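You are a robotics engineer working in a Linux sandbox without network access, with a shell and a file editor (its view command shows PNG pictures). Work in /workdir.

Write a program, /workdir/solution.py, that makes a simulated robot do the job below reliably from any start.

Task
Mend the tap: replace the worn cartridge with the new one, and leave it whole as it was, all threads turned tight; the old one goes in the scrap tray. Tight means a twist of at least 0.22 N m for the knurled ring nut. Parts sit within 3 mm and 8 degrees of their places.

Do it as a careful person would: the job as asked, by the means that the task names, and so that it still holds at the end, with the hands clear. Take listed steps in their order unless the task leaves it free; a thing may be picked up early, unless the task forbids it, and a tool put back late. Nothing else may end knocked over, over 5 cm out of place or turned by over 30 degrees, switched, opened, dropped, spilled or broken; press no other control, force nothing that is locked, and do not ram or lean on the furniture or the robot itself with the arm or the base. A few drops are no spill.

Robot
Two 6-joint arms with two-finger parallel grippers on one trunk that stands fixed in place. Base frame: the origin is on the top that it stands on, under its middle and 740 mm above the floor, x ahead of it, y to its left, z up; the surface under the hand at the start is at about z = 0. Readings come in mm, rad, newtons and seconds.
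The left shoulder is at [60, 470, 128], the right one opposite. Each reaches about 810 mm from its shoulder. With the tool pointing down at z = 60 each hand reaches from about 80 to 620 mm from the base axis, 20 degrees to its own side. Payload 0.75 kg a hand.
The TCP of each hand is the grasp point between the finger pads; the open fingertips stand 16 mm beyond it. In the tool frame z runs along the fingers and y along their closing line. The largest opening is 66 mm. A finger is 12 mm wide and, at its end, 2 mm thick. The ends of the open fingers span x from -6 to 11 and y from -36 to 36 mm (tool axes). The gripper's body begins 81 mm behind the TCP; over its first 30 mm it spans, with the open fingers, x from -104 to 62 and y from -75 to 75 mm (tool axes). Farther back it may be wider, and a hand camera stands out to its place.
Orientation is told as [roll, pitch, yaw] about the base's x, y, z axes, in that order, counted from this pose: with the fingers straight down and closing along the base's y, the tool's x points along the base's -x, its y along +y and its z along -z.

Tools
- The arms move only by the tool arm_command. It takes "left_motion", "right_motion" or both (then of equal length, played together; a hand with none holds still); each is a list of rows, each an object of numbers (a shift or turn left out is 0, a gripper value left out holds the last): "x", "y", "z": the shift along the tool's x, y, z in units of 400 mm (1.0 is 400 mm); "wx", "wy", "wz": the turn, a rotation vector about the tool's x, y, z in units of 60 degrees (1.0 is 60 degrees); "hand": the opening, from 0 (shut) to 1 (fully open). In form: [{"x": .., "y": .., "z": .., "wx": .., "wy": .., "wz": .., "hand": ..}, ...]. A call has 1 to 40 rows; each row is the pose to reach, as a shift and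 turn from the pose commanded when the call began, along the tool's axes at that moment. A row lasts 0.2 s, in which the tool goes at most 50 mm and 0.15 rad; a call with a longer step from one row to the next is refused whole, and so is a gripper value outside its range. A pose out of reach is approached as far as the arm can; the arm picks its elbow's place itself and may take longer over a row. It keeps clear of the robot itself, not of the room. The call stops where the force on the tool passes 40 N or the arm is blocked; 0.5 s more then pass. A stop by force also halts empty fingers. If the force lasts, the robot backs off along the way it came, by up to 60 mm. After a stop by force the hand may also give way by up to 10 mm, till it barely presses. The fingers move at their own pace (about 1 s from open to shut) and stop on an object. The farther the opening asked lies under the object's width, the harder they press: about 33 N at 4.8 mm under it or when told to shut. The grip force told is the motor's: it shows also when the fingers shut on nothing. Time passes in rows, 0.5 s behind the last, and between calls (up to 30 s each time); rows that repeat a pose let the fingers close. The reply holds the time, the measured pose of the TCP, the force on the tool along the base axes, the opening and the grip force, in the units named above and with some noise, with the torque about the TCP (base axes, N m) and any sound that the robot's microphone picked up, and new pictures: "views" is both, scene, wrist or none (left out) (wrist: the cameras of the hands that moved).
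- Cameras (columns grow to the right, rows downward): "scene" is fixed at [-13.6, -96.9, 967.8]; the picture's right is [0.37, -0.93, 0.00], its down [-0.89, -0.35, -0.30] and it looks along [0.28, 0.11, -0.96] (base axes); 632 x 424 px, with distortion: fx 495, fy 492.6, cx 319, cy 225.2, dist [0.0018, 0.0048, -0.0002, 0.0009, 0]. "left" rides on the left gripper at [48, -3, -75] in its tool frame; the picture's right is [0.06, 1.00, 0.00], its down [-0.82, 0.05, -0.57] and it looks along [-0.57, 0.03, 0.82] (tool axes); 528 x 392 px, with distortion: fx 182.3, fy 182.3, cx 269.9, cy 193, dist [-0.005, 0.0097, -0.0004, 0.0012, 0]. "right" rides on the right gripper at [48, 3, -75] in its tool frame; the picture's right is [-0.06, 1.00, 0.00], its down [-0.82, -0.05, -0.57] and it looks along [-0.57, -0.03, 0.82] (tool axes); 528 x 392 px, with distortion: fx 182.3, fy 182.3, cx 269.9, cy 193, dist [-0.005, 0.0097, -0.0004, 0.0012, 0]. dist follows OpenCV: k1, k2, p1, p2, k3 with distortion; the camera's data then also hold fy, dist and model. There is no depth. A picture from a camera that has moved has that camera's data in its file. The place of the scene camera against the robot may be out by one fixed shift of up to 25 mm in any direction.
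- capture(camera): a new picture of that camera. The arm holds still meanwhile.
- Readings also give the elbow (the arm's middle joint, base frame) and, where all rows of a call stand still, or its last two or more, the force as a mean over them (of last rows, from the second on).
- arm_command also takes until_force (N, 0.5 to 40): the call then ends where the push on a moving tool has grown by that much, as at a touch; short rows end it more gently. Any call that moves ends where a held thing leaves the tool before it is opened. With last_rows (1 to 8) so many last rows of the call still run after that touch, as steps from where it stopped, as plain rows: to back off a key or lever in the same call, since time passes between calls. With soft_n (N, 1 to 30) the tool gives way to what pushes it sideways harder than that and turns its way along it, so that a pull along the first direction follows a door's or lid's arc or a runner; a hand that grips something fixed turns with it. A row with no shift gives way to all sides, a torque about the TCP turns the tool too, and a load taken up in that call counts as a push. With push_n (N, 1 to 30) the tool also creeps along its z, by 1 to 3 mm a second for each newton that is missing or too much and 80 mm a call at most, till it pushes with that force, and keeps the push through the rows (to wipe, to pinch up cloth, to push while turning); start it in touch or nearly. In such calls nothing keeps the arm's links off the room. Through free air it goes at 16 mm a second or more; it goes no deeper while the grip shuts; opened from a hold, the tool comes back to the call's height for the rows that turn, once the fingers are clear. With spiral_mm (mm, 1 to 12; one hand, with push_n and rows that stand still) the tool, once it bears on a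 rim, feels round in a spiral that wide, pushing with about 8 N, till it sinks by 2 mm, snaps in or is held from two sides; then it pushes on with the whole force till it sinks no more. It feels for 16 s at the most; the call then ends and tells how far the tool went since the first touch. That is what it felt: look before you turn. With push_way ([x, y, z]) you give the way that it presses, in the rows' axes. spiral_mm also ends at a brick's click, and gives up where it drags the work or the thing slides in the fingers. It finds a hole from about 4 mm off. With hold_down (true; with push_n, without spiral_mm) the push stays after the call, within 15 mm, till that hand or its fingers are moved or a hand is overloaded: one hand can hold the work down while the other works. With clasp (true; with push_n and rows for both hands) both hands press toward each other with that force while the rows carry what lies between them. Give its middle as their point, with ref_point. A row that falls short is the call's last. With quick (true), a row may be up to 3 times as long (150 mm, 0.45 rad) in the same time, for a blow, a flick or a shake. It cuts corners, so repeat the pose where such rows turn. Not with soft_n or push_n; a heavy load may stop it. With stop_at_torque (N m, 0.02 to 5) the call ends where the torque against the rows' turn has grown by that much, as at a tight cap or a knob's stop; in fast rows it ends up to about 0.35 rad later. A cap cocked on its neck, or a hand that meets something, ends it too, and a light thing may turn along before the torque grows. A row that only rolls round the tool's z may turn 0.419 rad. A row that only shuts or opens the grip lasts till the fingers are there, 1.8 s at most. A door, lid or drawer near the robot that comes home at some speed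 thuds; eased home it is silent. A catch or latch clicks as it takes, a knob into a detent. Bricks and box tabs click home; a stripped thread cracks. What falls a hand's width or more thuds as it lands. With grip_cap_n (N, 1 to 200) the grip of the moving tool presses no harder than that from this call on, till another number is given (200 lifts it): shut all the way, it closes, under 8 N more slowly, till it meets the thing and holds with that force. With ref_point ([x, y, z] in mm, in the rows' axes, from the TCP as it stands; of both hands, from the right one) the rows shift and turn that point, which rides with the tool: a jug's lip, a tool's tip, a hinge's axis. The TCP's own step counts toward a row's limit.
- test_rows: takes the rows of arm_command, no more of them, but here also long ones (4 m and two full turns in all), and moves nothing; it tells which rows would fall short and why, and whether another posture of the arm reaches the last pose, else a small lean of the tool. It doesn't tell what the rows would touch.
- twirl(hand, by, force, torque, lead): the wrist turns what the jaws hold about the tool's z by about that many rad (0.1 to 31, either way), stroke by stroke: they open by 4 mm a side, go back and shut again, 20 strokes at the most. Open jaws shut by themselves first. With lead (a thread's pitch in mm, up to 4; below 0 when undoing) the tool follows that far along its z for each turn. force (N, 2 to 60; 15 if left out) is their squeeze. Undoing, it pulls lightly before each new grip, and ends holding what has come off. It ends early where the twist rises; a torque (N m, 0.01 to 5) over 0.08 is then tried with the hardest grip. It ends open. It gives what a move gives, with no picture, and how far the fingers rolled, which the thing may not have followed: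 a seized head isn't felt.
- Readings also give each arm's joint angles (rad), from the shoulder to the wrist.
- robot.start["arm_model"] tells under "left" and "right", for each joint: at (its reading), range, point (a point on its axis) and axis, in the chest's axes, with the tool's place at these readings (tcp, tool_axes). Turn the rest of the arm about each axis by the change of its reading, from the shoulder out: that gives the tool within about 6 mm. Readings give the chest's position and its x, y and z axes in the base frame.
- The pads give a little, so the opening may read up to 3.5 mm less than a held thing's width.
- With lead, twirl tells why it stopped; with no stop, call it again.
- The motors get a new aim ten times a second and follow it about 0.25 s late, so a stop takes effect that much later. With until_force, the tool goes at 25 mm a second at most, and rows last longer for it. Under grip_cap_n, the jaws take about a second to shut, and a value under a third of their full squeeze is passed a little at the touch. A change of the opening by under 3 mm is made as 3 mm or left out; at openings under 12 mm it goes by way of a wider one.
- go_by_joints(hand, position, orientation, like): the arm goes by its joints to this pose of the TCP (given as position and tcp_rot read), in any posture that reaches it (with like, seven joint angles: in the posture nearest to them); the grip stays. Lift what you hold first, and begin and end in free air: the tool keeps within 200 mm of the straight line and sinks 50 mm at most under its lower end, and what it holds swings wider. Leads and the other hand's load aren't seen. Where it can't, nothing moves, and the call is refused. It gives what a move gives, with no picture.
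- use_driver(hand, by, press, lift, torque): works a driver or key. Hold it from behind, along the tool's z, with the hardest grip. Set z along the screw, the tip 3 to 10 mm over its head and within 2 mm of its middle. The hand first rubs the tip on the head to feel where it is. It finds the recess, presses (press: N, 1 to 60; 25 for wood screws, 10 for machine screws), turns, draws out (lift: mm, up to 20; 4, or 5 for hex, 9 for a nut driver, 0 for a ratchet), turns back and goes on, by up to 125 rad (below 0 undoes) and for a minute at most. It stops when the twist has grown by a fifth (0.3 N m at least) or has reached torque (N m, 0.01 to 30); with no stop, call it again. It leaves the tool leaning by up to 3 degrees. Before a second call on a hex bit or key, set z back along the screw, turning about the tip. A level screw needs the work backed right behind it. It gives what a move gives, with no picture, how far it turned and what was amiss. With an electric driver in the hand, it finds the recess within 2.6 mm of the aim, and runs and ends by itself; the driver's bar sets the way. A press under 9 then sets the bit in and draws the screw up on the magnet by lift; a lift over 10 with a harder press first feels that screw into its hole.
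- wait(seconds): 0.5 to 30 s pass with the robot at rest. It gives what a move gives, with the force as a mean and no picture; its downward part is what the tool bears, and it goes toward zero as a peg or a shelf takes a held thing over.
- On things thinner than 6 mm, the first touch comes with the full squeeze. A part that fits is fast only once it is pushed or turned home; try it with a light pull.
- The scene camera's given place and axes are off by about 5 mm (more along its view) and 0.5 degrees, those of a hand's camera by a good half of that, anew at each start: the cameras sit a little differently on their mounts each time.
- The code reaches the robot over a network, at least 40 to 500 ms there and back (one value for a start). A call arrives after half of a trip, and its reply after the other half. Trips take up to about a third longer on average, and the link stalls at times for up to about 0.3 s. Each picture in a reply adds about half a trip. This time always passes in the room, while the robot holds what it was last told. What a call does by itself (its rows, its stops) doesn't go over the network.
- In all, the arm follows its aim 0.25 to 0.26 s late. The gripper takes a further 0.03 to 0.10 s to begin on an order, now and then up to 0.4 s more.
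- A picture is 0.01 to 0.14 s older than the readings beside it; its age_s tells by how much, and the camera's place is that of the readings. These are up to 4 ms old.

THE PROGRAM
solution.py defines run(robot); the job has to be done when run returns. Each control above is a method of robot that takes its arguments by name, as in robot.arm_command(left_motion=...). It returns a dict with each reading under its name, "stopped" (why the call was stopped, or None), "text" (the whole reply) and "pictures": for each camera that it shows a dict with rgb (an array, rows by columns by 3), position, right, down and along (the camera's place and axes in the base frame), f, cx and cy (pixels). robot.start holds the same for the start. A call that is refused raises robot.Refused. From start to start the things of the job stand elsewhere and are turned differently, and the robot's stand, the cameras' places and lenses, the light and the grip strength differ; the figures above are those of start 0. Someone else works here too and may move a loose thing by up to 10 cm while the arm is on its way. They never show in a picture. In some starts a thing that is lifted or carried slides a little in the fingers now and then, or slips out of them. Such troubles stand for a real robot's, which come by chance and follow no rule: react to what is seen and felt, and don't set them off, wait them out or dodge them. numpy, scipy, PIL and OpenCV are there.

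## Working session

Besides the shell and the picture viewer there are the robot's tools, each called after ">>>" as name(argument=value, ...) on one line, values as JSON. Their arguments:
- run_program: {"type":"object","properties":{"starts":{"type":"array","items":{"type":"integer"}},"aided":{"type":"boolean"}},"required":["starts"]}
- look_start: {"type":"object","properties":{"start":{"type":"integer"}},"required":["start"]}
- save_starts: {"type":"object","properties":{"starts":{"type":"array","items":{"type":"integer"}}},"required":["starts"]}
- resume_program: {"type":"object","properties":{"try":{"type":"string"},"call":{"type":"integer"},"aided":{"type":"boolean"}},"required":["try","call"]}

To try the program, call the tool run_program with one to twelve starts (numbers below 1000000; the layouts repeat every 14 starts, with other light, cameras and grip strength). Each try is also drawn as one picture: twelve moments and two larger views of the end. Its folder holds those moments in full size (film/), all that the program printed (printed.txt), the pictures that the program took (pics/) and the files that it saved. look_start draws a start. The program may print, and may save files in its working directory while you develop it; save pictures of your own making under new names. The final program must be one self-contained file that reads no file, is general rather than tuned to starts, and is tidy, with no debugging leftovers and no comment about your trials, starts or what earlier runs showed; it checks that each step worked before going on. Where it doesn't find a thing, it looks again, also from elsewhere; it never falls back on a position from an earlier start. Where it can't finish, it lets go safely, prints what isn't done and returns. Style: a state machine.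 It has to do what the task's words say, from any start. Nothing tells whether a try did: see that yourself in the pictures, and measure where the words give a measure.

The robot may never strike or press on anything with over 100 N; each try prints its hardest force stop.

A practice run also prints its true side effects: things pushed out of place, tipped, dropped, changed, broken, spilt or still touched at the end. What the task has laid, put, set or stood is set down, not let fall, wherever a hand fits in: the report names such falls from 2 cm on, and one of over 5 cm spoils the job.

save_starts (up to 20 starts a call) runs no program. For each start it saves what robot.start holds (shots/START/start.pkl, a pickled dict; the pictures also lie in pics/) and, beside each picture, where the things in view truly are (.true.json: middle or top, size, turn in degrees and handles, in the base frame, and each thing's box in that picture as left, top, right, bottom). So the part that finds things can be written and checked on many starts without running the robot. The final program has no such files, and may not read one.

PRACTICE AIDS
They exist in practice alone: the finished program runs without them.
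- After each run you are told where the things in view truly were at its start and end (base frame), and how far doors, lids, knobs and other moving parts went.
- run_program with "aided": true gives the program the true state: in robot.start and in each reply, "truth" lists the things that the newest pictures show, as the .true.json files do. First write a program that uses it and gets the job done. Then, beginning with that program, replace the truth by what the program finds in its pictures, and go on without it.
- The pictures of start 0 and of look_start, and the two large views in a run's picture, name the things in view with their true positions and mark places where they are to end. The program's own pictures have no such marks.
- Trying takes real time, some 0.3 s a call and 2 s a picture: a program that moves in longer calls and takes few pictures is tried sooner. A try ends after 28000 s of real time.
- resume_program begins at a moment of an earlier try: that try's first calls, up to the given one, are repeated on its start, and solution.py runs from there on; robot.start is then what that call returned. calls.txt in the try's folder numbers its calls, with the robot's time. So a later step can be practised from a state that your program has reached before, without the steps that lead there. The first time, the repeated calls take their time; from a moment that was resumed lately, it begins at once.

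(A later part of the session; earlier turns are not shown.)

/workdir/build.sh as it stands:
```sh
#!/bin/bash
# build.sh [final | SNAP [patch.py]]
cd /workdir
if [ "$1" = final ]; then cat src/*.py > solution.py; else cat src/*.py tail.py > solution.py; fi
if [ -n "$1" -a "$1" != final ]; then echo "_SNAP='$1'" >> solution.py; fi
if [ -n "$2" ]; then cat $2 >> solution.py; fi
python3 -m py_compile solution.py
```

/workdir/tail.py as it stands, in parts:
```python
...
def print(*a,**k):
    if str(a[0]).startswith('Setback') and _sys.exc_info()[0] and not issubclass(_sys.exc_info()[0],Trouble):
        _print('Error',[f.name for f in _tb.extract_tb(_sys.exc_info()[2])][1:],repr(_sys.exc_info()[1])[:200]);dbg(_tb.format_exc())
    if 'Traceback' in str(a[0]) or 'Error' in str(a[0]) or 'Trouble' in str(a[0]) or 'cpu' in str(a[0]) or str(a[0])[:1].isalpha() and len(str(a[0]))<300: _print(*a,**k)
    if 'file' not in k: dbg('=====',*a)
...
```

```bash
cd /workdir && cat tail.py | head -120; cat ch.sh; cat chaos.py
```

```text
# ==== dev tail
import pickle as _pk, time as _tm, traceback as _tb, sys as _sys
np.set_printoptions(precision=1, suppress=True, linewidth=220)
_LOG=[];_N=[0];_TRUTH={};_DBG=open('debug.txt','w')
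def dbg(*a): _print(*a,file=_DBG,flush=True)
_print=print
def print(*a,**k):
    if str(a[0]).startswith('Setback') and _sys.exc_info()[0] and not issubclass(_sys.exc_info()[0],Trouble):
        _print('Error',[f.name for f in _tb.extract_tb(_sys.exc_info()[2])][1:],repr(_sys.exc_info()[1])[:200]);dbg(_tb.format_exc())
    if 'Traceback' in str(a[0]) or 'Error' in str(a[0]) or 'Trouble' in str(a[0]) or 'cpu' in str(a[0]) or str(a[0])[:1].isalpha() and len(str(a[0]))<300: _print(*a,**k)
    if 'file' not in k: dbg('=====',*a)
class _Proxy:
    def __init__(s,r): s.r=r;s.start=r.start;s.Refused=r.Refused;_LOG.append(('start',None,r.start))
    def __getattr__(s,name):
        def f(**k):
            _N[0]+=1
            try: rep=getattr(s.r,name)(**k)
            except s.r.Refused as e:
                dbg(_N[0],'REFUSED',e);_LOG.append((name,k,str(e)));raise
            _LOG.append((name,k,rep))
            for t in rep.get('truth') or []:
                if 'centre' in t:_TRUTH[t['name']]=t
            fr=_sys._getframe(2);who=[]
            while fr and fr.f_code.co_name!='run': who.append(fr.f_code.co_name);fr=fr.f_back
            who='<'.join(w for w in who if w not in('send','follow'))
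            if name=='arm_command':
                h='left' if 'left_motion' in k else 'right';row=k[h+'_motion'][-1];arm=[a for a in _JOB[0].arms if a.side==h][0]
                p=np.array(rep[h+'_position']);old=arm.link.readings;arm.link.readings={**old,**rep};T=arm.tool;ld=''
                tap=_JOB[0].bench.tap
                if tap is not None and norm(T[:2,3]-tap[:2,3])<25:
                    X=inverse(tap)@(T@arm.grasp if arm.part else T);ld=f"{'part' if arm.part else 'tcp'}@tap {X[:3,3]} {X[:2,2]/DEG}"
                arm.link.readings=old
                extra=[l for l in rep['text'].split('\n') if not l.startswith(('left','right','chest','t:'))]
                dbg(_N[0],rep['t'],who,h[0],len(k[h+'_motion']),np.array([row['x'],row['y'],row['z']])*400,round(row['wz']*60),{a:b for a,b in k.items() if 'motion' not in a and a not in('views','push_way')} or '','|',T[:3,3],round(yaw_of_hand(T)/DEG),ld,'F',np.array(rep[h+'_contact_force']),'Tz',rep[h+'_wrist_torque'][2],'gap',rep[h+'_finger_gap'],(rep['stopped'] or '').replace('the force on the tool changed by as much as was asked','FORCE')[:150],' '.join(extra)[:300])
            else: dbg(_N[0],name,k,who)
            if 0: dbg('      truth',[(t['name'][:9],t['centre'],t['yaw'],t['tilt']) for t in rep['truth'] if 'centre' in t and 'leaf' not in t['name'] and 'tray' not in t['name']])
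            return rep
        return f
_JOB=[None];_SNAP=None
def _patch(job): pass
def _true(p):
    t=p and next((t for k,t in _TRUTH.items() if p[0].split()[0 if 'cart' in p[0] else -1] in k),None);return ('TRUE',t['centre'],t['tilt']) if t else ''
def _wrap_fit(obj,name):
    old=getattr(obj,name) if obj else globals()[name]
    def f(*a,**k):
        r=old(*a,**k);view=[x for x in a if isinstance(x,(View,list))][0];nv=len(view) if isinstance(view,list) else 1;view=view[0] if isinstance(view,list) else view;part=[x.name for x in a if isinstance(x,Part)]
        if r is None: dbg('      ',name,part,'None');return r
        rel=inverse(view.tool)@r.pose if name=='find_held' else r.pose
        dbg('      ',name,part,rel[:3,3],'axis',(rel[:3,2]*100).round(),f'{nv}v','yaw',round(heading(rel[:3,0])/DEG,1),'share',[round(r.share(l),2) for l in sorted(set(r.edges.label))],len(r.edges),'rise',round(getattr(r,'rise',0),2),'score',round(float(getattr(r,'score',0)),2),_true(part))
        _FITS.append((_N[0],name,r.edges.points,r.frame,r.good));return r
    setattr(obj,name,f) if obj else globals().__setitem__(name,f)
_FITS=[]
for _o,_n in((None,'find_held'),(None,'find_part'),(None,'find_again'),(None,'fit_tap_afresh'),(None,'fit_tap'),(None,'find_on_tap')):_wrap_fit(_o,_n)
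_cp=changed_places
def changed_places(*a):
    r=_cp(*a);dbg('       find_changed',r);return r
def run(robot):
    t0=_tm.process_time()
    try:
        proxy=_Proxy(robot)
        if _SNAP:
            class U(_pk.Unpickler):
                def persistent_load(s,k): return proxy if k=='robot' else globals()[k]
            job,state,_N[0]=U(open(f'/workdir/snaps/{_SNAP}.pkl','rb')).load();_JOB[0]=job
            for old,new in zip(job.bench.parts,tap_parts()): old.__dict__.update(new.__dict__)
            fresh=Job(type('R',(),dict(start=job.link.first))) if hasattr(job.link,'first') else None
            if fresh:
                for a,b in [(job,fresh),(job.bench,fresh.bench),(job.link,fresh.link)]+list(zip(job.arms,fresh.arms)):
                    for k,v in b.__dict__.items(): a.__dict__.setdefault(k,v)
            for x,y,r,top in job.bench.fixtures:
                if r==12 and top==40: job.bench.open&=(TABLE_CELLS[...,0]<x-10)|(np.abs(TABLE_CELLS[...,1]-y)>12)
            job.survey=getattr(job,state)
            _patch(job)
        else: _JOB[0]=Job(proxy);_JOB[0].link.first=robot.start;_patch(_JOB[0])
        _JOB[0].run()
    except Exception:
        print('Error',_JOB[0] and _JOB[0].part and _JOB[0].part.name,[f.name for f in _tb.extract_tb(_sys.exc_info()[2])][2:],_tb.format_exc().split('\n')[-2]);dbg(_tb.format_exc())
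    finally:
        _pk.dump((_LOG,_FITS),open('log.pkl','wb'));print('cpu',round(_tm.process_time()-t0))
#!/bin/bash
# ch.sh SNAP "settings"
(echo "$2"; cat chaos.py) > p.py; ./build.sh "$1" p.py
# dev: lets parts fall now and then during the real job.  SEED, DROPS = the deliveries at which it does; AWAY = share of drops in transit
def _patch(job):
    rng=np.random.default_rng([SEED,int(abs(job.link.readings['left_position'][0])*10)]);bench=job.bench;real=job.deliver;S=dict(n=-1,last=None,had=set())
    def deliver():
        p,arm=job.part,job.arm;dbg("   find_ deliver",(arm.grasp[:3,2]*100).round());key=(p.name.split()[0],bench.worn in job.done)
        if key in S['had'] or -arm.grasp[2,2]<0.97 or f'{key[0]}{int(key[1])}' not in DROPS.split() or arm is not job.main: return real()
        S['had'].add(key);away=rng.uniform()<globals().get('AWAY',0)
        for k in range(500):
            off=rng.uniform(*((25,130) if away else OFF))*along(rng.uniform(0,6.3));lean=rng.uniform(*LEAN)*DEG
            near=globals().get('NEAR') and [carry(f,q.middle) for q,f in bench.loose.items() if not bench.in_tray(f[:3,3])]
            if near: off=(near[rng.integers(len(near))]-bench.tap[:3,3])*[1,1,0]+rng.uniform(*NEAR)*along(rng.uniform(0,6.3))
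            tool=pose(off)@bench.mounting(arm,bench.top()+10,bench.hand_yaw)
            tool=moved(tool,np.r_[0,0,0,lean*along(rng.uniform(0,6.3))])
            low=rng.uniform(25,bench.top()+16) if away else bench.top()+rng.uniform(10,16)
            if near: low=rng.uniform(35,70)
            tool=pose((low-carry(tool@arm.grasp,p.shell)[:,2].min())*UP)@tool
            if bench.best_pose(arm,[tool],[0],np.r_[hand_points(),carry(arm.grasp,p.shell)],least=9) is not None and tool[0,3]>110 and bench.route(arm,tool) is not None: break
        job.travel(tool)
        arm.open(min(66,arm.width+8));arm.send([np.zeros(6)]*6);arm.send([np.zeros(6)],0);arm.part=p
        print(f'Dropped {p.name} off {norm(off):.0f} lean {lean/DEG:.0f} from {low:.0f}');return job.recover
    job.deliver=deliver
```

```bash
cd /workdir && cat src/e_arm.py
```

```text
# ---------------------------------------------------------------- the arms

JOINTS = [0, 1, 3, 4, 5, 6]
PLAY = np.array([3.0, 11.0, 7.0, 3.0, 3.0, 3.0]) * 1e-3
STIFFNESS = 2.6e5  # N mm a radian, of the shoulder and the elbow
ROLL_RANGE = 2.85


class Trouble(Exception):
    """A step did not work."""


class Miss(Trouble):
    """The fingers did not find a part as it was seen."""


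class Crowded(Trouble):
    """No hand can get at a part on the table."""


class Chain:
    """The kinematics of one arm."""

    def __init__(self, start, side):
        model = start["arm_model"][side]
        chest = pose(start["chest position"], np.array(start["chest axes"]).T)
        u, _, vt = np.linalg.svd(np.array(model["tool_axes"]).T)
        self.rest = chest @ pose(model["tcp"], u @ vt)
        self.at = np.array(model["at"], float)[JOINTS]
        self.limits = np.array(model["range"], float)[JOINTS]
        self.points = carry(chest, np.array(model["point"])[JOINTS])
        self.axes = np.array(model["axis"])[JOINTS] @ chest[:3, :3].T
        self.axes /= np.linalg.norm(self.axes, axis=1)[:, None]
        self.shoulder, elbow, wrist = self.points[[1, 2, 4]]
        self.span = norm(elbow - self.shoulder) + norm(wrist - elbow)
        self.hand_length = norm(self.rest[:3, 3] - wrist)

    def forward(self, joints):
        """The tool's pose and the Jacobian."""
        frame, points, axes = np.eye(4), [], []
        for point, axis, angle in zip(self.points, self.axes, joints - self.at):
            points.append(carry(frame, point))
            axes.append(frame[:3, :3] @ axis)
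            rotation = turn(axis * angle)
            frame = frame @ pose(point - rotation @ point, rotation)
        tool, axes = frame @ self.rest, np.array(axes)
        return tool, np.vstack([np.cross(axes, tool[:3, 3] - np.array(points)).T, axes.T])

    def solve(self, goal):
        """The joint angles for a pose with the fingers pointing more or less down; None if there are none."""
        joints = self.at.copy()
        joints[0] += wrap(self.bearing(goal) - self.bearing(self.rest)) * self.axes[0, 2]
        for _ in range(30):
            tool, jacobian = self.forward(joints)
            twist = turn_of(tool[:3, :3].T @ goal[:3, :3])[2]
            if abs(twist) > 0.5:
                joints[5] += twist * (jacobian[3:, 5] @ tool[:3, 2])
                continue
            change = np.linalg.lstsq(jacobian, gap_between(tool, goal), rcond=None)[0]
            joints += change / max(1, np.abs(change).max() / 0.3)
            if np.abs(change).max() < 1e-5:
                joints[5] = wrap(joints[5])
                return joints
        return None

    def bearing(self, tool):
        return heading(tool[:3, 3] - self.shoulder)

    def roll_of(self, tool):
        return wrap(yaw_of_hand(tool) - self.bearing(tool))

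    def distance(self, points):
        return np.linalg.norm((points - self.shoulder)[..., :2], axis=-1)

    def ceiling(self, points):
        """The greatest height of the TCP over points with the fingers down and the elbow still bent."""
        rise = np.sqrt(np.maximum((self.span - 12) ** 2 - self.distance(points) ** 2, 0))
        return self.shoulder[2] + rise - self.hand_length

    def reaches(self, points, height):
        return (self.distance(points) > 140) & (self.ceiling(points) > height)

    def allows(self, tool):
        """Whether the arm can stand at a pose with the wrist bent and no joint near the end of its range.  With the
        forearm turned, small moves swing the wrist's joints widely."""
        joints = self.solve(tool)
        if joints is None or joints[4] < 0.5:
            return False
        spare = np.minimum(joints - self.limits[:, 0], self.limits[:, 1] - joints)
        return bool(np.all(spare > 0.15 + 0.25 * abs(joints[3]) * (np.arange(6) > 2)))

    def path(self, start, goal, pace):
        """Poses along a straight move that turns the way round that the wrist allows."""
        shift, roll = goal[:3, 3] - start[:3, 3], self.roll_of(goal) - self.roll_of(start)

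        def spin(t):
            return wrap(self.bearing(pose(start[:3, 3] + t * shift)) - self.bearing(start)) + t * roll

        lean = turn_of(turn(-spin(1) * UP) @ goal[:3, :3] @ start[:3, :3].T)
        rate = np.abs(np.diff([spin(t) for t in np.linspace(0, 1, 21)])).max() * 20 + norm(lean)
        count = int(np.ceil(max(norm(shift) / pace, rate / 0.125, 0.01)))
        return [pose(start[:3, 3] + t * shift, turn(spin(t) * UP) @ turn(t * lean) @ start[:3, :3])
                for t in np.cumsum([0, 0.5] + [1] * (count - 1) + [0.5]) / count]


class Link:
    """The robot's controls and its newest readings."""

    def __init__(self, robot):
        self.robot = robot
        self.readings = dict(robot.start)
        self.snapped = False

    def call(self, control, **arguments):
        reply = getattr(self.robot, control)(**arguments)
        self.readings.update(reply)
        self.snapped |= any(line.startswith("heard") and "snap" in line for line in reply.get("text", "").splitlines())
        return reply


class Arm:
    """One arm.  Its poses are true ones, as far as its errors have been measured."""

    def __init__(self, link, side):
        self.link, self.side = link, side
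        self.chain = Chain(link.robot.start, side)
        self.offsets, self.camera_tilt, self.slack = np.zeros(6), np.zeros(2), np.zeros(6)
        self.part, self.grasp, self.width = None, None, 0.0
        picture = Picture(link.robot.start["pictures"][side])
        self.stated_mount = inverse(self.reading) @ picture.place
        self.mount = fit_mount(picture, self.stated_mount, self.gap)

    def value(self, name):
        return np.array(self.link.readings[f"{self.side}_{name}"], float)

    @property
    def joints(self):
        return self.value("joint angles")[JOINTS]

    @property
    def gap(self):
        return float(self.value("finger_gap"))

    @property
    def reading(self):
        rotation = Rotation.from_euler("xyz", self.value("tcp_rot")).as_matrix() @ FINGERS_DOWN
        return pose(self.value("position"), rotation)

    @property
    def tool(self):
        return self.reading @ self.error(self.joints, self.offsets)

    @property
    def load(self):
        """The pose of the part in the hand."""
        return self.tool @ self.grasp

    def error(self, joints, offsets):
        """The tool's true pose in the frame that is read."""
        return inverse(self.chain.forward(joints)[0]) @ self.chain.forward(joints + offsets)[0]

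    def camera(self, tilt):
        """The camera's pose on the hand."""
        return nudge(np.r_[0, 0, 0, tilt, 0]) @ (self.stated_mount if self.mount is None else self.mount)

    def send(self, shifts, opening=None, **options):
        """Plays rows given as shifts and turns along the tool's axes; tells whether a stop that was asked for came."""
        rows = [dict(zip(("x", "y", "z", "wx", "wy", "wz"), map(float, np.r_[x[:3] / 400, x[3:] / (60 * DEG)])))
                for x in np.asarray(shifts, float)]
        if opening is not None:
            rows[0]["hand"] = float(np.clip(opening / OPEN, 0, 1))
        stopped = self.link.call("arm_command", **{f"{self.side}_motion": rows}, **options)["stopped"]
        if stopped:
            self.slack = np.zeros(6)
        if self.part and (self.gap < self.width - 7 or "left the tool" in (stopped or "")):
            raise Trouble(f"the {self.part.name} slipped in the fingers")
        if stopped and ("limit" in stopped or not {"until_force", "stop_at_torque", "push_n"} & set(options)):
            raise Trouble(f"the {self.side} arm {stopped}")
        return bool(stopped)

    def follow(self, path):
        """Moves along a list of poses from the present one, leading each joint by the play that friction gives it."""
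        joints, slack = self.joints, self.slack
        jacobian = self.chain.forward(joints)[1]
        aims = [moved(path[0], jacobian @ slack)]
        for before, frame in zip(path, path[1:]):
            change = np.linalg.lstsq(jacobian, gap_between(before, frame), rcond=None)[0]
            joints, slack = joints + change, np.clip(slack + 2 * change, -PLAY, PLAY)
            jacobian = self.chain.forward(joints)[1]
            stride = gap_between(aims[-1], moved(frame, jacobian @ slack))
            count = int(max(norm(stride[:3]) / 49, norm(stride[3:]) / 0.147)) + 1
            aims += [moved(aims[-1], stride * (k + 1) / count) for k in range(count)]
        while len(aims) > 1:
            shifts = [gap_between(np.eye(4), inverse(aims[0]) @ aim) for aim in aims[1:19]]
            self.send(shifts)
            aims = aims[len(shifts):]
        self.slack = slack
        if apart(self.reading, path[-1]) > 40:
            raise Trouble(f"the {self.side} arm fell short of its goal")

    def go(self, *goals, pace=40.0):
        """Moves in straight lines through some poses."""
        path = [self.reading]
        for goal in goals:
            joints = self.chain.solve(goal)
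            error = self.error(self.joints if joints is None else joints, self.offsets)
            path += self.chain.path(path[-1], goal @ inverse(error), pace)[1:]
        self.follow(path)

    def step(self, change, pace=10.0, **options):
        """Makes a small shift and turn, allowing for the play of the joints."""
        before, jacobian = self.reading, self.chain.forward(self.joints)[1]
        wanted = np.linalg.solve(self.chain.forward(self.joints + self.offsets)[1], change)
        asked = wanted + np.clip(np.abs(wanted) / 1.5e-3, 0, 1) * (np.sign(wanted) * PLAY - self.slack)
        x = (jacobian @ asked).reshape(2, 3) @ before[:3, :3]
        count = int(np.clip(np.ceil(max(norm(x[0]) / pace, norm(x[1]) / 0.1)), 1, 40))
        if self.send([x.ravel() * (k + 1) / count for k in range(count)], **options):
            return True
        done = np.linalg.solve(jacobian, gap_between(before, self.reading))
        self.slack = np.clip(self.slack + asked - done, -PLAY, PLAY)
        return False

    def settle(self, goal, side=1.3, height=2.0, lean=1.0, tries=5):
        """Steps to a pose till the TCP is within so many mm of it, and the lean within so many degrees.  What is
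        nearly right is left alone, as the joints stick and jump in small moves.  It eases off what it bears on."""
        for _ in range(tries):
            miss = gap_between(self.tool, goal)
            if miss[2] < 0 and self.value("contact_force")[2] > 16:
                self.shift(UP)
                return
            errors = np.array([norm(miss[:2]), abs(miss[2]), norm(miss[3:5]) / DEG, abs(miss[5]) / DEG])
            errors /= side, height, lean, 1.5
            if errors.max() < 1:
                return
            self.step(miss * np.repeat(errors > [0, 0.7, 0.8, 0.7], [2, 1, 2, 1]))

    def shift(self, way, pace=10.0, **options):
        return self.step(np.r_[way, 0, 0, 0], pace, **options)

    def roll(self, angle, pace=0.4, **options):
        """Turns about the tool's z: a positive angle is clockwise from above."""
        count = int(np.clip(np.ceil(abs(angle) / pace), 1, 40))
        angle = np.clip(angle, -count * pace, count * pace)
        return self.send([(0, 0, 0, 0, 0, angle * (k + 1) / count) for k in range(count)], **options)

    def press(self, force, way, depth):
        """Pushes along a way till a force moves the hand no farther, something snaps or the hand has gone by depth;
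        then eases off.  The soft joints are wound up just as that force bends them, which keeps the hand from
        straying sideways."""
        start, bend = self.reading, self.chain.forward(self.joints)[1][:3].T @ way / STIFFNESS
        wound, gone = max(-self.value("contact_force") @ way - 5, 0), 0.0
        aim = start @ self.error(self.joints, wound * bend)
        for count in range(24):
            lacking = min(force + self.value("contact_force") @ way, MOST_FORCE - norm(self.value("contact_force")))
            before, gone = gone, (self.reading - start)[:3, 3] @ way
            over = lacking < 0 and gone - before < 1.5 or gone > depth or self.link.snapped or count == 23
            wound = 0 if over else wound + np.clip(lacking + 2, 3, 7) * (gone - before < 2.5 and lacking > 0)
            goal = pose(gone * way) @ start @ self.error(self.joints, wound * bend)
            change, aim = gap_between(np.eye(4), inverse(aim) @ goal), goal
            self.send([change * share for share in (0.3, 0.65, 1, 1)])
            if over:
                return

    def open(self, gap=OPEN):
        self.part = None
        self.send([np.zeros(6)], gap)

    def close_on(self, part, frame):
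        """Grips a part that is at a known pose."""
        width = part.width_in(inverse(self.tool) @ frame)
        self.send([np.zeros(6)], 0)
        if not -5 < self.gap - width < 1.5:
            raise Miss(f"the fingers did not close on the {part.name}")
        self.part, self.grasp, self.width = part, inverse(self.tool) @ frame, self.gap
        self.grasp[1, 3] -= carry(self.grasp, part.middle)[1]

    def look(self, screens=()):
        """A view through the hand's camera, taken at rest.  It shows anew how the part sits in the fingers."""
        self.send([np.zeros(6)], views="wrist")
        picture = Picture(self.link.readings["pictures"][self.side])
        if self.mount is None and self.gap > OPEN - 2:
            self.mount = fit_mount(picture, self.stated_mount, self.gap)
        view = View(picture, self.tool @ self.camera(self.camera_tilt), self.tool, self.gap)
        view.arm, view.joints, view.reading, view.screens = self, self.joints, self.reading, list(screens)
        if self.part:
            fit = find_held(view, self.part, self.grasp)
            if fit.score > 0.35:
                self.grasp = inverse(view.tool) @ fit.pose
            view.screens.append((self.part, self.load))
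        return view


def calibrate(arms, tap, sightings):
    """Fits the arms' joint offsets and camera tilts, and the tap's place, to (view, fit) sightings of the tap."""

    def tap_at(x):
        return upright(tap[:3, 3] * [1, 1, 0] + np.r_[x[0], x[1], 0], heading(tap[:3, 0]) + x[2] * DEG)

    def misses(x):
        errors = dict(zip(arms, x[3:].reshape(-1, 8) * DEG))
        out = [x[3:] / np.tile([1, 1, 1, 2.5, 1.5, 3, 0.5, 0.5], len(arms))]
        for view, fit in sightings:
            arm = view.arm
            seen = view.reading @ arm.error(view.joints, errors[arm][:6]) @ arm.camera(errors[arm][6:]) @ fit.frame
            miss = gap_between(seen @ pose(120 * UP), tap_at(x) @ pose(120 * UP))
            out.append(miss / np.repeat([1.0, 0.25 * DEG], 3) / max(1, norm(fit.frame[:3, 3]) / 280) ** 2)
        return np.concatenate(out)

    x = least_squares(misses, np.zeros(3 + 8 * len(arms)), loss="soft_l1", f_scale=2.0).x
    for arm, errors in zip(arms, x[3:].reshape(-1, 8) * DEG):
        arm.offsets, arm.camera_tilt = errors[:6], errors[6:]
    return tap_at(x)
```

```bash
cd /workdir && cat > p.py <<'EOF'
def _patch(job):
    real=job.bench.taker;had=set()
    def taker(arms,part):
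        if part is job.part and part.name not in had and part in (job.bench.nut,job.bench.new,job.bench.lever) :
            had.add(part.name);print('Crowding',part.name);return None
        return real(arms,part)
    job.bench.taker=taker
EOF
./build.sh "" p.py && tail -3 solution.py
```

```text
            had.add(part.name);print('Crowding',part.name);return None
        return real(arms,part)
    job.bench.taker=taker
```

>>> run_program(starts=[119,122,124], aided=true)

```text
start 119: the program ran to its end; ended at 693 s after 350 calls; force stops 0; side effects: none; picture: runs/050_start119/film.png
truly, at the start (base frame, mm): new cartridge middle [209.0, -262.0, 31.0], turned 65.0 degrees; chrome shroud middle [215.0, -50.0, 99.0], turned -90.0 degrees; tap lever middle [215.0, -82.0, 137.0], turned -90.0 degrees; scrap tray top [225.0, -400.0, 4.0], turned -90.0 degrees; scrap tray middle [225.0, -400.0, 15.0], turned -90.0 degrees; mixer tap leaflet middle [536.0, -167.0, 133.0], turned -90.0 degrees
truly, at the end (base frame, mm): chrome shroud middle [215.0, -50.0, 99.0], turned -97.0 degrees; tap lever middle [214.0, -81.0, 137.0], turned -92.0 degrees; worn cartridge middle [223.0, -401.0, 35.0], turned -4.0 degrees; scrap tray top [225.0, -400.0, 4.0], turned -90.0 degrees; scrap tray middle [225.0, -400.0, 15.0], turned -90.0 degrees; mixer tap leaflet middle [536.0, -167.0, 133.0], turned -90.0 degrees
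Setback: the ring nut slipped in the fingers
Crowding new cartridge
Setback: no hand can get at the new cartridge
Crowding ring nut
Setback: no hand can get at the ring nut
Crowding lever
Setback: no hand can get at the lever
The tap is mended.
cpu 42

start 122: the program ran to its end; ended at 712 s after 309 calls; force stops 0; side effects: none; picture: runs/050_start122/film.png
truly, at the start (base frame, mm): new cartridge middle [184.0, -189.0, 31.0], turned -120.0 degrees; chrome shroud middle [215.0, -50.0, 99.0], turned -90.0 degrees; tap lever middle [215.0, -82.0, 137.0], turned -90.0 degrees; scrap tray top [225.0, -400.0, 4.0], turned -90.0 degrees; scrap tray middle [225.0, -400.0, 15.0], turned -90.0 degrees
truly, at the end (base frame, mm): new cartridge middle [215.0, -50.0, 109.0], turned 118.0 degrees; chrome shroud middle [215.0, -50.0, 99.0], turned -95.0 degrees; tap lever middle [214.0, -81.0, 137.0], turned -93.0 degrees; worn cartridge middle [224.0, -400.0, 35.0], turned -1.0 degrees; scrap tray top [225.0, -400.0, 4.0], turned -90.0 degrees; scrap tray middle [225.0, -400.0, 15.0], turned -90.0 degrees
Crowding new cartridge
Setback: no hand can get at the new cartridge
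Crowding ring nut
Setback: no hand can get at the ring nut
Crowding lever
Setback: no hand can get at the lever
The tap is mended.
cpu 70

start 124: the program ran to its end; ended at 618 s after 330 calls; force stops 0; side effects: none; picture: runs/050_start124/film.png
truly, at the start (base frame, mm): new cartridge middle [342.0, 87.0, 31.0], turned 135.0 degrees; chrome shroud middle [215.0, 50.0, 99.0], turned -90.0 degrees; tap lever middle [215.0, 18.0, 137.0], turned -90.0 degrees; scrap tray top [225.0, -300.0, 4.0], turned -90.0 degrees; mixer tap leaflet middle [503.0, -182.0, 133.0], turned -94.0 degrees; scrap tray middle [225.0, -300.0, 15.0], turned -90.0 degrees
truly, at the end (base frame, mm): chrome shroud middle [215.0, 50.0, 99.0], turned -94.0 degrees; tap lever middle [215.0, 18.0, 137.0], turned -90.0 degrees; worn cartridge middle [227.0, -298.0, 35.0], turned -167.0 degrees; scrap tray top [225.0, -300.0, 4.0], turned -90.0 degrees; scrap tray middle [225.0, -300.0, 15.0], turned -90.0 degrees; mixer tap leaflet middle [503.0, -182.0, 133.0], turned -94.0 degrees
Crowding new cartridge
Setback: no hand can get at the new cartridge
Crowding lever
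Setback: no hand can get at the lever
Crowding ring nut
Setback: no hand can get at the ring nut
The tap is mended.
cpu 47
```

```bash
cd /workdir && for s in 119 122 124; do echo == $s; grep '=====' runs/050_start$s/debug.txt | cut -c7- | tr '\n' ';' | sed 's/  */ /g'; echo; done
```

```text
== 119
 0 s survey ; 52 s take_stock ; 69 s choose ; 69 s take_off lever; 78 s lift_off lever; 82 s deliver lever; 82 s park lever; 97 s choose lever; 97 s take_off shroud; 107 s lift_off shroud; 116 s deliver shroud; 116 s park shroud; 140 s choose shroud; 140 s unscrew ring nut; 209 s lift_off ring nut; 214 s deliver ring nut; 214 s park ring nut;Setback: the ring nut slipped in the fingers; 216 s recover ring nut; 219 s choose ring nut; 219 s unscrew ring nut; 272 s lift_off ring nut; 276 s deliver ring nut; 276 s park ring nut; 299 s choose ring nut; 299 s take_off worn cartridge; 318 s lift_off worn cartridge; 322 s deliver worn cartridge; 322 s scrap worn cartridge; 341 s choose worn cartridge; 341 s check_tray worn cartridge; 342 s choose worn cartridge; 342 s fetch new cartridge;Crowding new cartridge;Setback: no hand can get at the new cartridge; 342 s make_room new cartridge; 342 s fetch ring nut;Crowding ring nut;Setback: no hand can get at the ring nut; 342 s make_room ring nut; 342 s fetch lever;Crowding lever;Setback: no hand can get at the lever; 342 s make_room lever; 342 s fetch ring nut; 368 s deliver ring nut; 368 s park ring nut; 378 s choose ring nut; 378 s fetch new cartridge; 388 s deliver new cartridge; 388 s put_on new cartridge; 424 s choose new cartridge; 424 s check_seat new cartridge; it sits 0.7 mm over its seat; 426 s choose new cartridge; 426 s fetch ring nut; 446 s deliver ring nut; 446 s put_on ring nut; 492 s choose ring nut; 492 s tighten ring nut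; the ring nut took a twist of 0.46 N m; 587 s choose ring nut; 587 s fetch shroud; 607 s deliver shroud; 607 s put_on shroud; 646 s choose shroud; 646 s check_seat shroud; it sits -0.9 mm over its seat and has snapped in; 648 s choose shroud; 648 s fetch lever; 659 s deliver lever; 659 s put_on lever; 681 s choose lever; 681 s check_seat lever; it sits -0.0 mm over its seat and has snapped in; 684 s choose lever;The tap is mended.;cpu 42;
== 122
 0 s survey ; 59 s take_stock ; 78 s choose ; 78 s take_off lever; 88 s lift_off lever; 93 s deliver lever; 93 s park lever; 109 s choose lever; 109 s take_off shroud; 121 s lift_off shroud; 133 s deliver shroud; 133 s park shroud; 150 s choose shroud; 150 s unscrew ring nut; 227 s lift_off ring nut; 234 s deliver ring nut; 234 s park ring nut; 253 s choose ring nut; 253 s take_off worn cartridge; 273 s lift_off worn cartridge; 279 s deliver worn cartridge; 279 s scrap worn cartridge; 299 s choose worn cartridge; 299 s check_tray worn cartridge; 300 s choose worn cartridge; 300 s fetch new cartridge;Crowding new cartridge;Setback: no hand can get at the new cartridge; 300 s make_room new cartridge; 300 s fetch ring nut;Crowding ring nut;Setback: no hand can get at the ring nut; 300 s make_room ring nut; 300 s fetch new cartridge; 325 s deliver new cartridge; 325 s put_on new cartridge; 363 s choose new cartridge; 363 s check_seat new cartridge; it sits -0.3 mm over its seat; 366 s choose new cartridge; 366 s fetch ring nut; 380 s deliver ring nut; 380 s put_on ring nut; 428 s choose ring nut; 428 s tighten ring nut; the ring nut took a twist of 0.45 N m; 541 s choose ring nut; 541 s fetch shroud; 555 s deliver shroud; 555 s put_on shroud; 590 s choose shroud; 590 s check_seat shroud; it sits -1.1 mm over its seat and has snapped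 in; 593 s choose shroud; 593 s fetch lever;Crowding lever;Setback: no hand can get at the lever; 593 s make_room lever; 593 s choose lever; 593 s search lever; 617 s choose lever; 617 s fetch lever; 669 s deliver lever; 669 s put_on lever; 698 s choose lever; 698 s check_seat lever; it sits 0.1 mm over its seat and has snapped in; 701 s choose lever;The tap is mended.;cpu 70;
== 124
 0 s survey ; 45 s take_stock ; 58 s choose ; 58 s take_off lever; 67 s lift_off lever; 71 s deliver lever; 71 s park lever; 87 s choose lever; 87 s take_off shroud; 97 s lift_off shroud; 106 s deliver shroud; 106 s park shroud; 120 s choose shroud; 120 s unscrew ring nut; 185 s lift_off ring nut; 192 s deliver ring nut; 192 s park ring nut; 206 s choose ring nut; 206 s take_off worn cartridge; 220 s lift_off worn cartridge; 225 s deliver worn cartridge; 225 s park worn cartridge; 240 s choose worn cartridge; 240 s fetch worn cartridge; 257 s deliver worn cartridge; 257 s scrap worn cartridge; 275 s choose worn cartridge; 275 s check_tray worn cartridge; 276 s choose worn cartridge; 276 s fetch new cartridge;Crowding new cartridge;Setback: no hand can get at the new cartridge; 276 s make_room new cartridge; 276 s fetch lever;Crowding lever;Setback: no hand can get at the lever; 276 s make_room lever; 276 s fetch ring nut;Crowding ring nut;Setback: no hand can get at the ring nut; 276 s make_room ring nut; 276 s fetch shroud; 301 s deliver shroud; 301 s park shroud; 312 s choose shroud; 312 s fetch new cartridge; 323 s deliver new cartridge; 323 s put_on new cartridge; 347 s choose new cartridge; 347 s check_seat new cartridge; it sits -1.1 mm over its seat; 370 s choose new cartridge; 370 s fetch ring nut; 393 s deliver ring nut; 393 s put_on ring nut; 430 s choose ring nut; 430 s tighten ring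 nut; the ring nut took a twist of 0.44 N m; 532 s choose ring nut; 532 s fetch shroud; 544 s deliver shroud; 544 s put_on shroud; 573 s choose shroud; 573 s check_seat shroud; it sits -1.0 mm over its seat and has snapped in; 575 s choose shroud; 575 s fetch lever; 587 s deliver lever; 587 s put_on lever; 611 s choose lever; 611 s check_seat lever; it sits -0.1 mm over its seat and has snapped in; 613 s choose lever;The tap is mended.;cpu 47;
```

View /workdir/runs/050_start122/film.png

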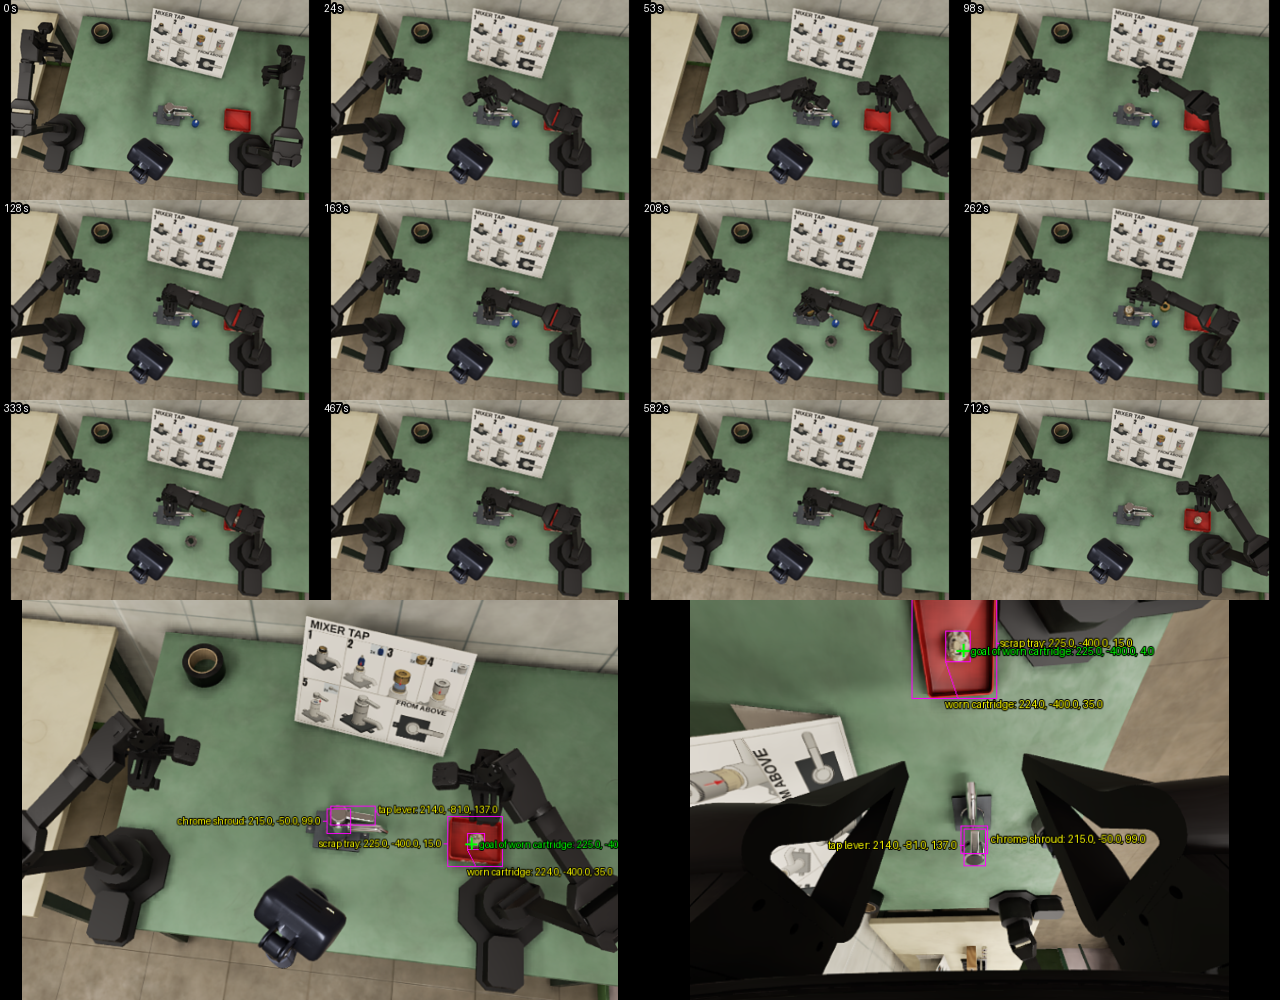

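```bash
cd /workdir && ls runs | tail -60 | tr '\n' ' '; ls runs/050_start119; cat ty.py | head -30; cat st.sh
```

```text
037_start5 038_start4 039_start5 040_start5 041_start0 041_start1 041_start5 041_start6 042_start0 043_start0 044_start0 045_start118 045_start119 045_start120 045_start121 045_start122 045_start123 045_start124 045_start125 045_start126 045_start127 045_start128 045_start129 046_start130 046_start131 046_start132 046_start133 046_start134 046_start135 046_start136 046_start137 046_start138 046_start139 046_start140 046_start141 047_start107 047_start121 047_start123 047_start126 047_start128 047_start133 047_start134 047_start135 047_start138 047_start139 047_start140 047_start141 048_start107 048_start123 048_start133 048_start135 048_start140 048_start141 049_start126 049_start128 049_start134 049_start139 050_start119 050_start122 050_start124 calls.txt
debug.txt
film
film.png
log.pkl
pics
printed.txt
solution.py
"ty.py: the lever's yaw error after fits from turned guesses"
from ld import *
from multiprocessing import Pool
parts={p.name:p for p in tap_parts()};L=parts['lever']
IT=[e for f in sorted(glob.glob('data/y_*.pkl')) for e in pickle.load(open(f,'rb')) if e['truth'] and e['truth']['tilt']<6]
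IT=[e for k,e in enumerate(IT) if not(k and e['call']==IT[k-1]['call'] and e['fn']==IT[k-1]['fn'])]
def one(k):
    e=IT[k];v=View(Picture(e['pic']),e['place'],e['tool'],e['gap']);v.screens=[(parts.get(n) or G[n],fr) for n,fr in e['screens']];out=[];sc=[]
    for d in (0,6,-11,20,-35):
        g=e['guess']@upright((0,0,0),d*DEG)
        f=G[e['fn']]([v] if e['fn']=='find_on_tap' else v,L,g)
        out.append(wrap(heading(f.pose[:3,0])-e['truth']['yaw']*DEG)/DEG);sc.append(f.score)
    return e['fn'],np.array(out),f"{e['run'][9:]} {e['call']:4d} {e['fn']:11s} was {wrap(heading(e['pose'][:3,0])-e['truth']['yaw']*DEG)/DEG:5.1f} {e['score']:.2f} now {np.array(out)} {np.round(sc,2).tolist()}"
with Pool(2) as P: r=P.map(one,range(len(IT)))
for fn in('find_again','find_held','find_on_tap'):
    x=np.abs([o for f,o,s in r if f==fn]);print(fn,len(x),'mean',x.mean(0),'over 3:',(x>3).sum(0))
for f,o,s in r:
    if np.abs(o).max()>3 or '107' in s[:3]: print(s)
#!/bin/bash
# st.sh RUN [from line pattern]: the states of a run in brief
grep "=====" runs/$1/debug.txt | grep -v " choose \| deliver " | sed -E 's/===== +//; s/ s  / /; s/ cartridge//; s/ring //' | tr '\n' ';' | cut -c${2:-1}-; echo
```

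```bash
cd /workdir && ./build.sh final && python3 lint.py; awk 'length>120' solution.py | wc -l; wc -l solution.py; cp solution.py cand_051.py.txt
```

```text
undefined self in top
undefined part in top
2287 lines; longest 120
0
2286 solution.py
```

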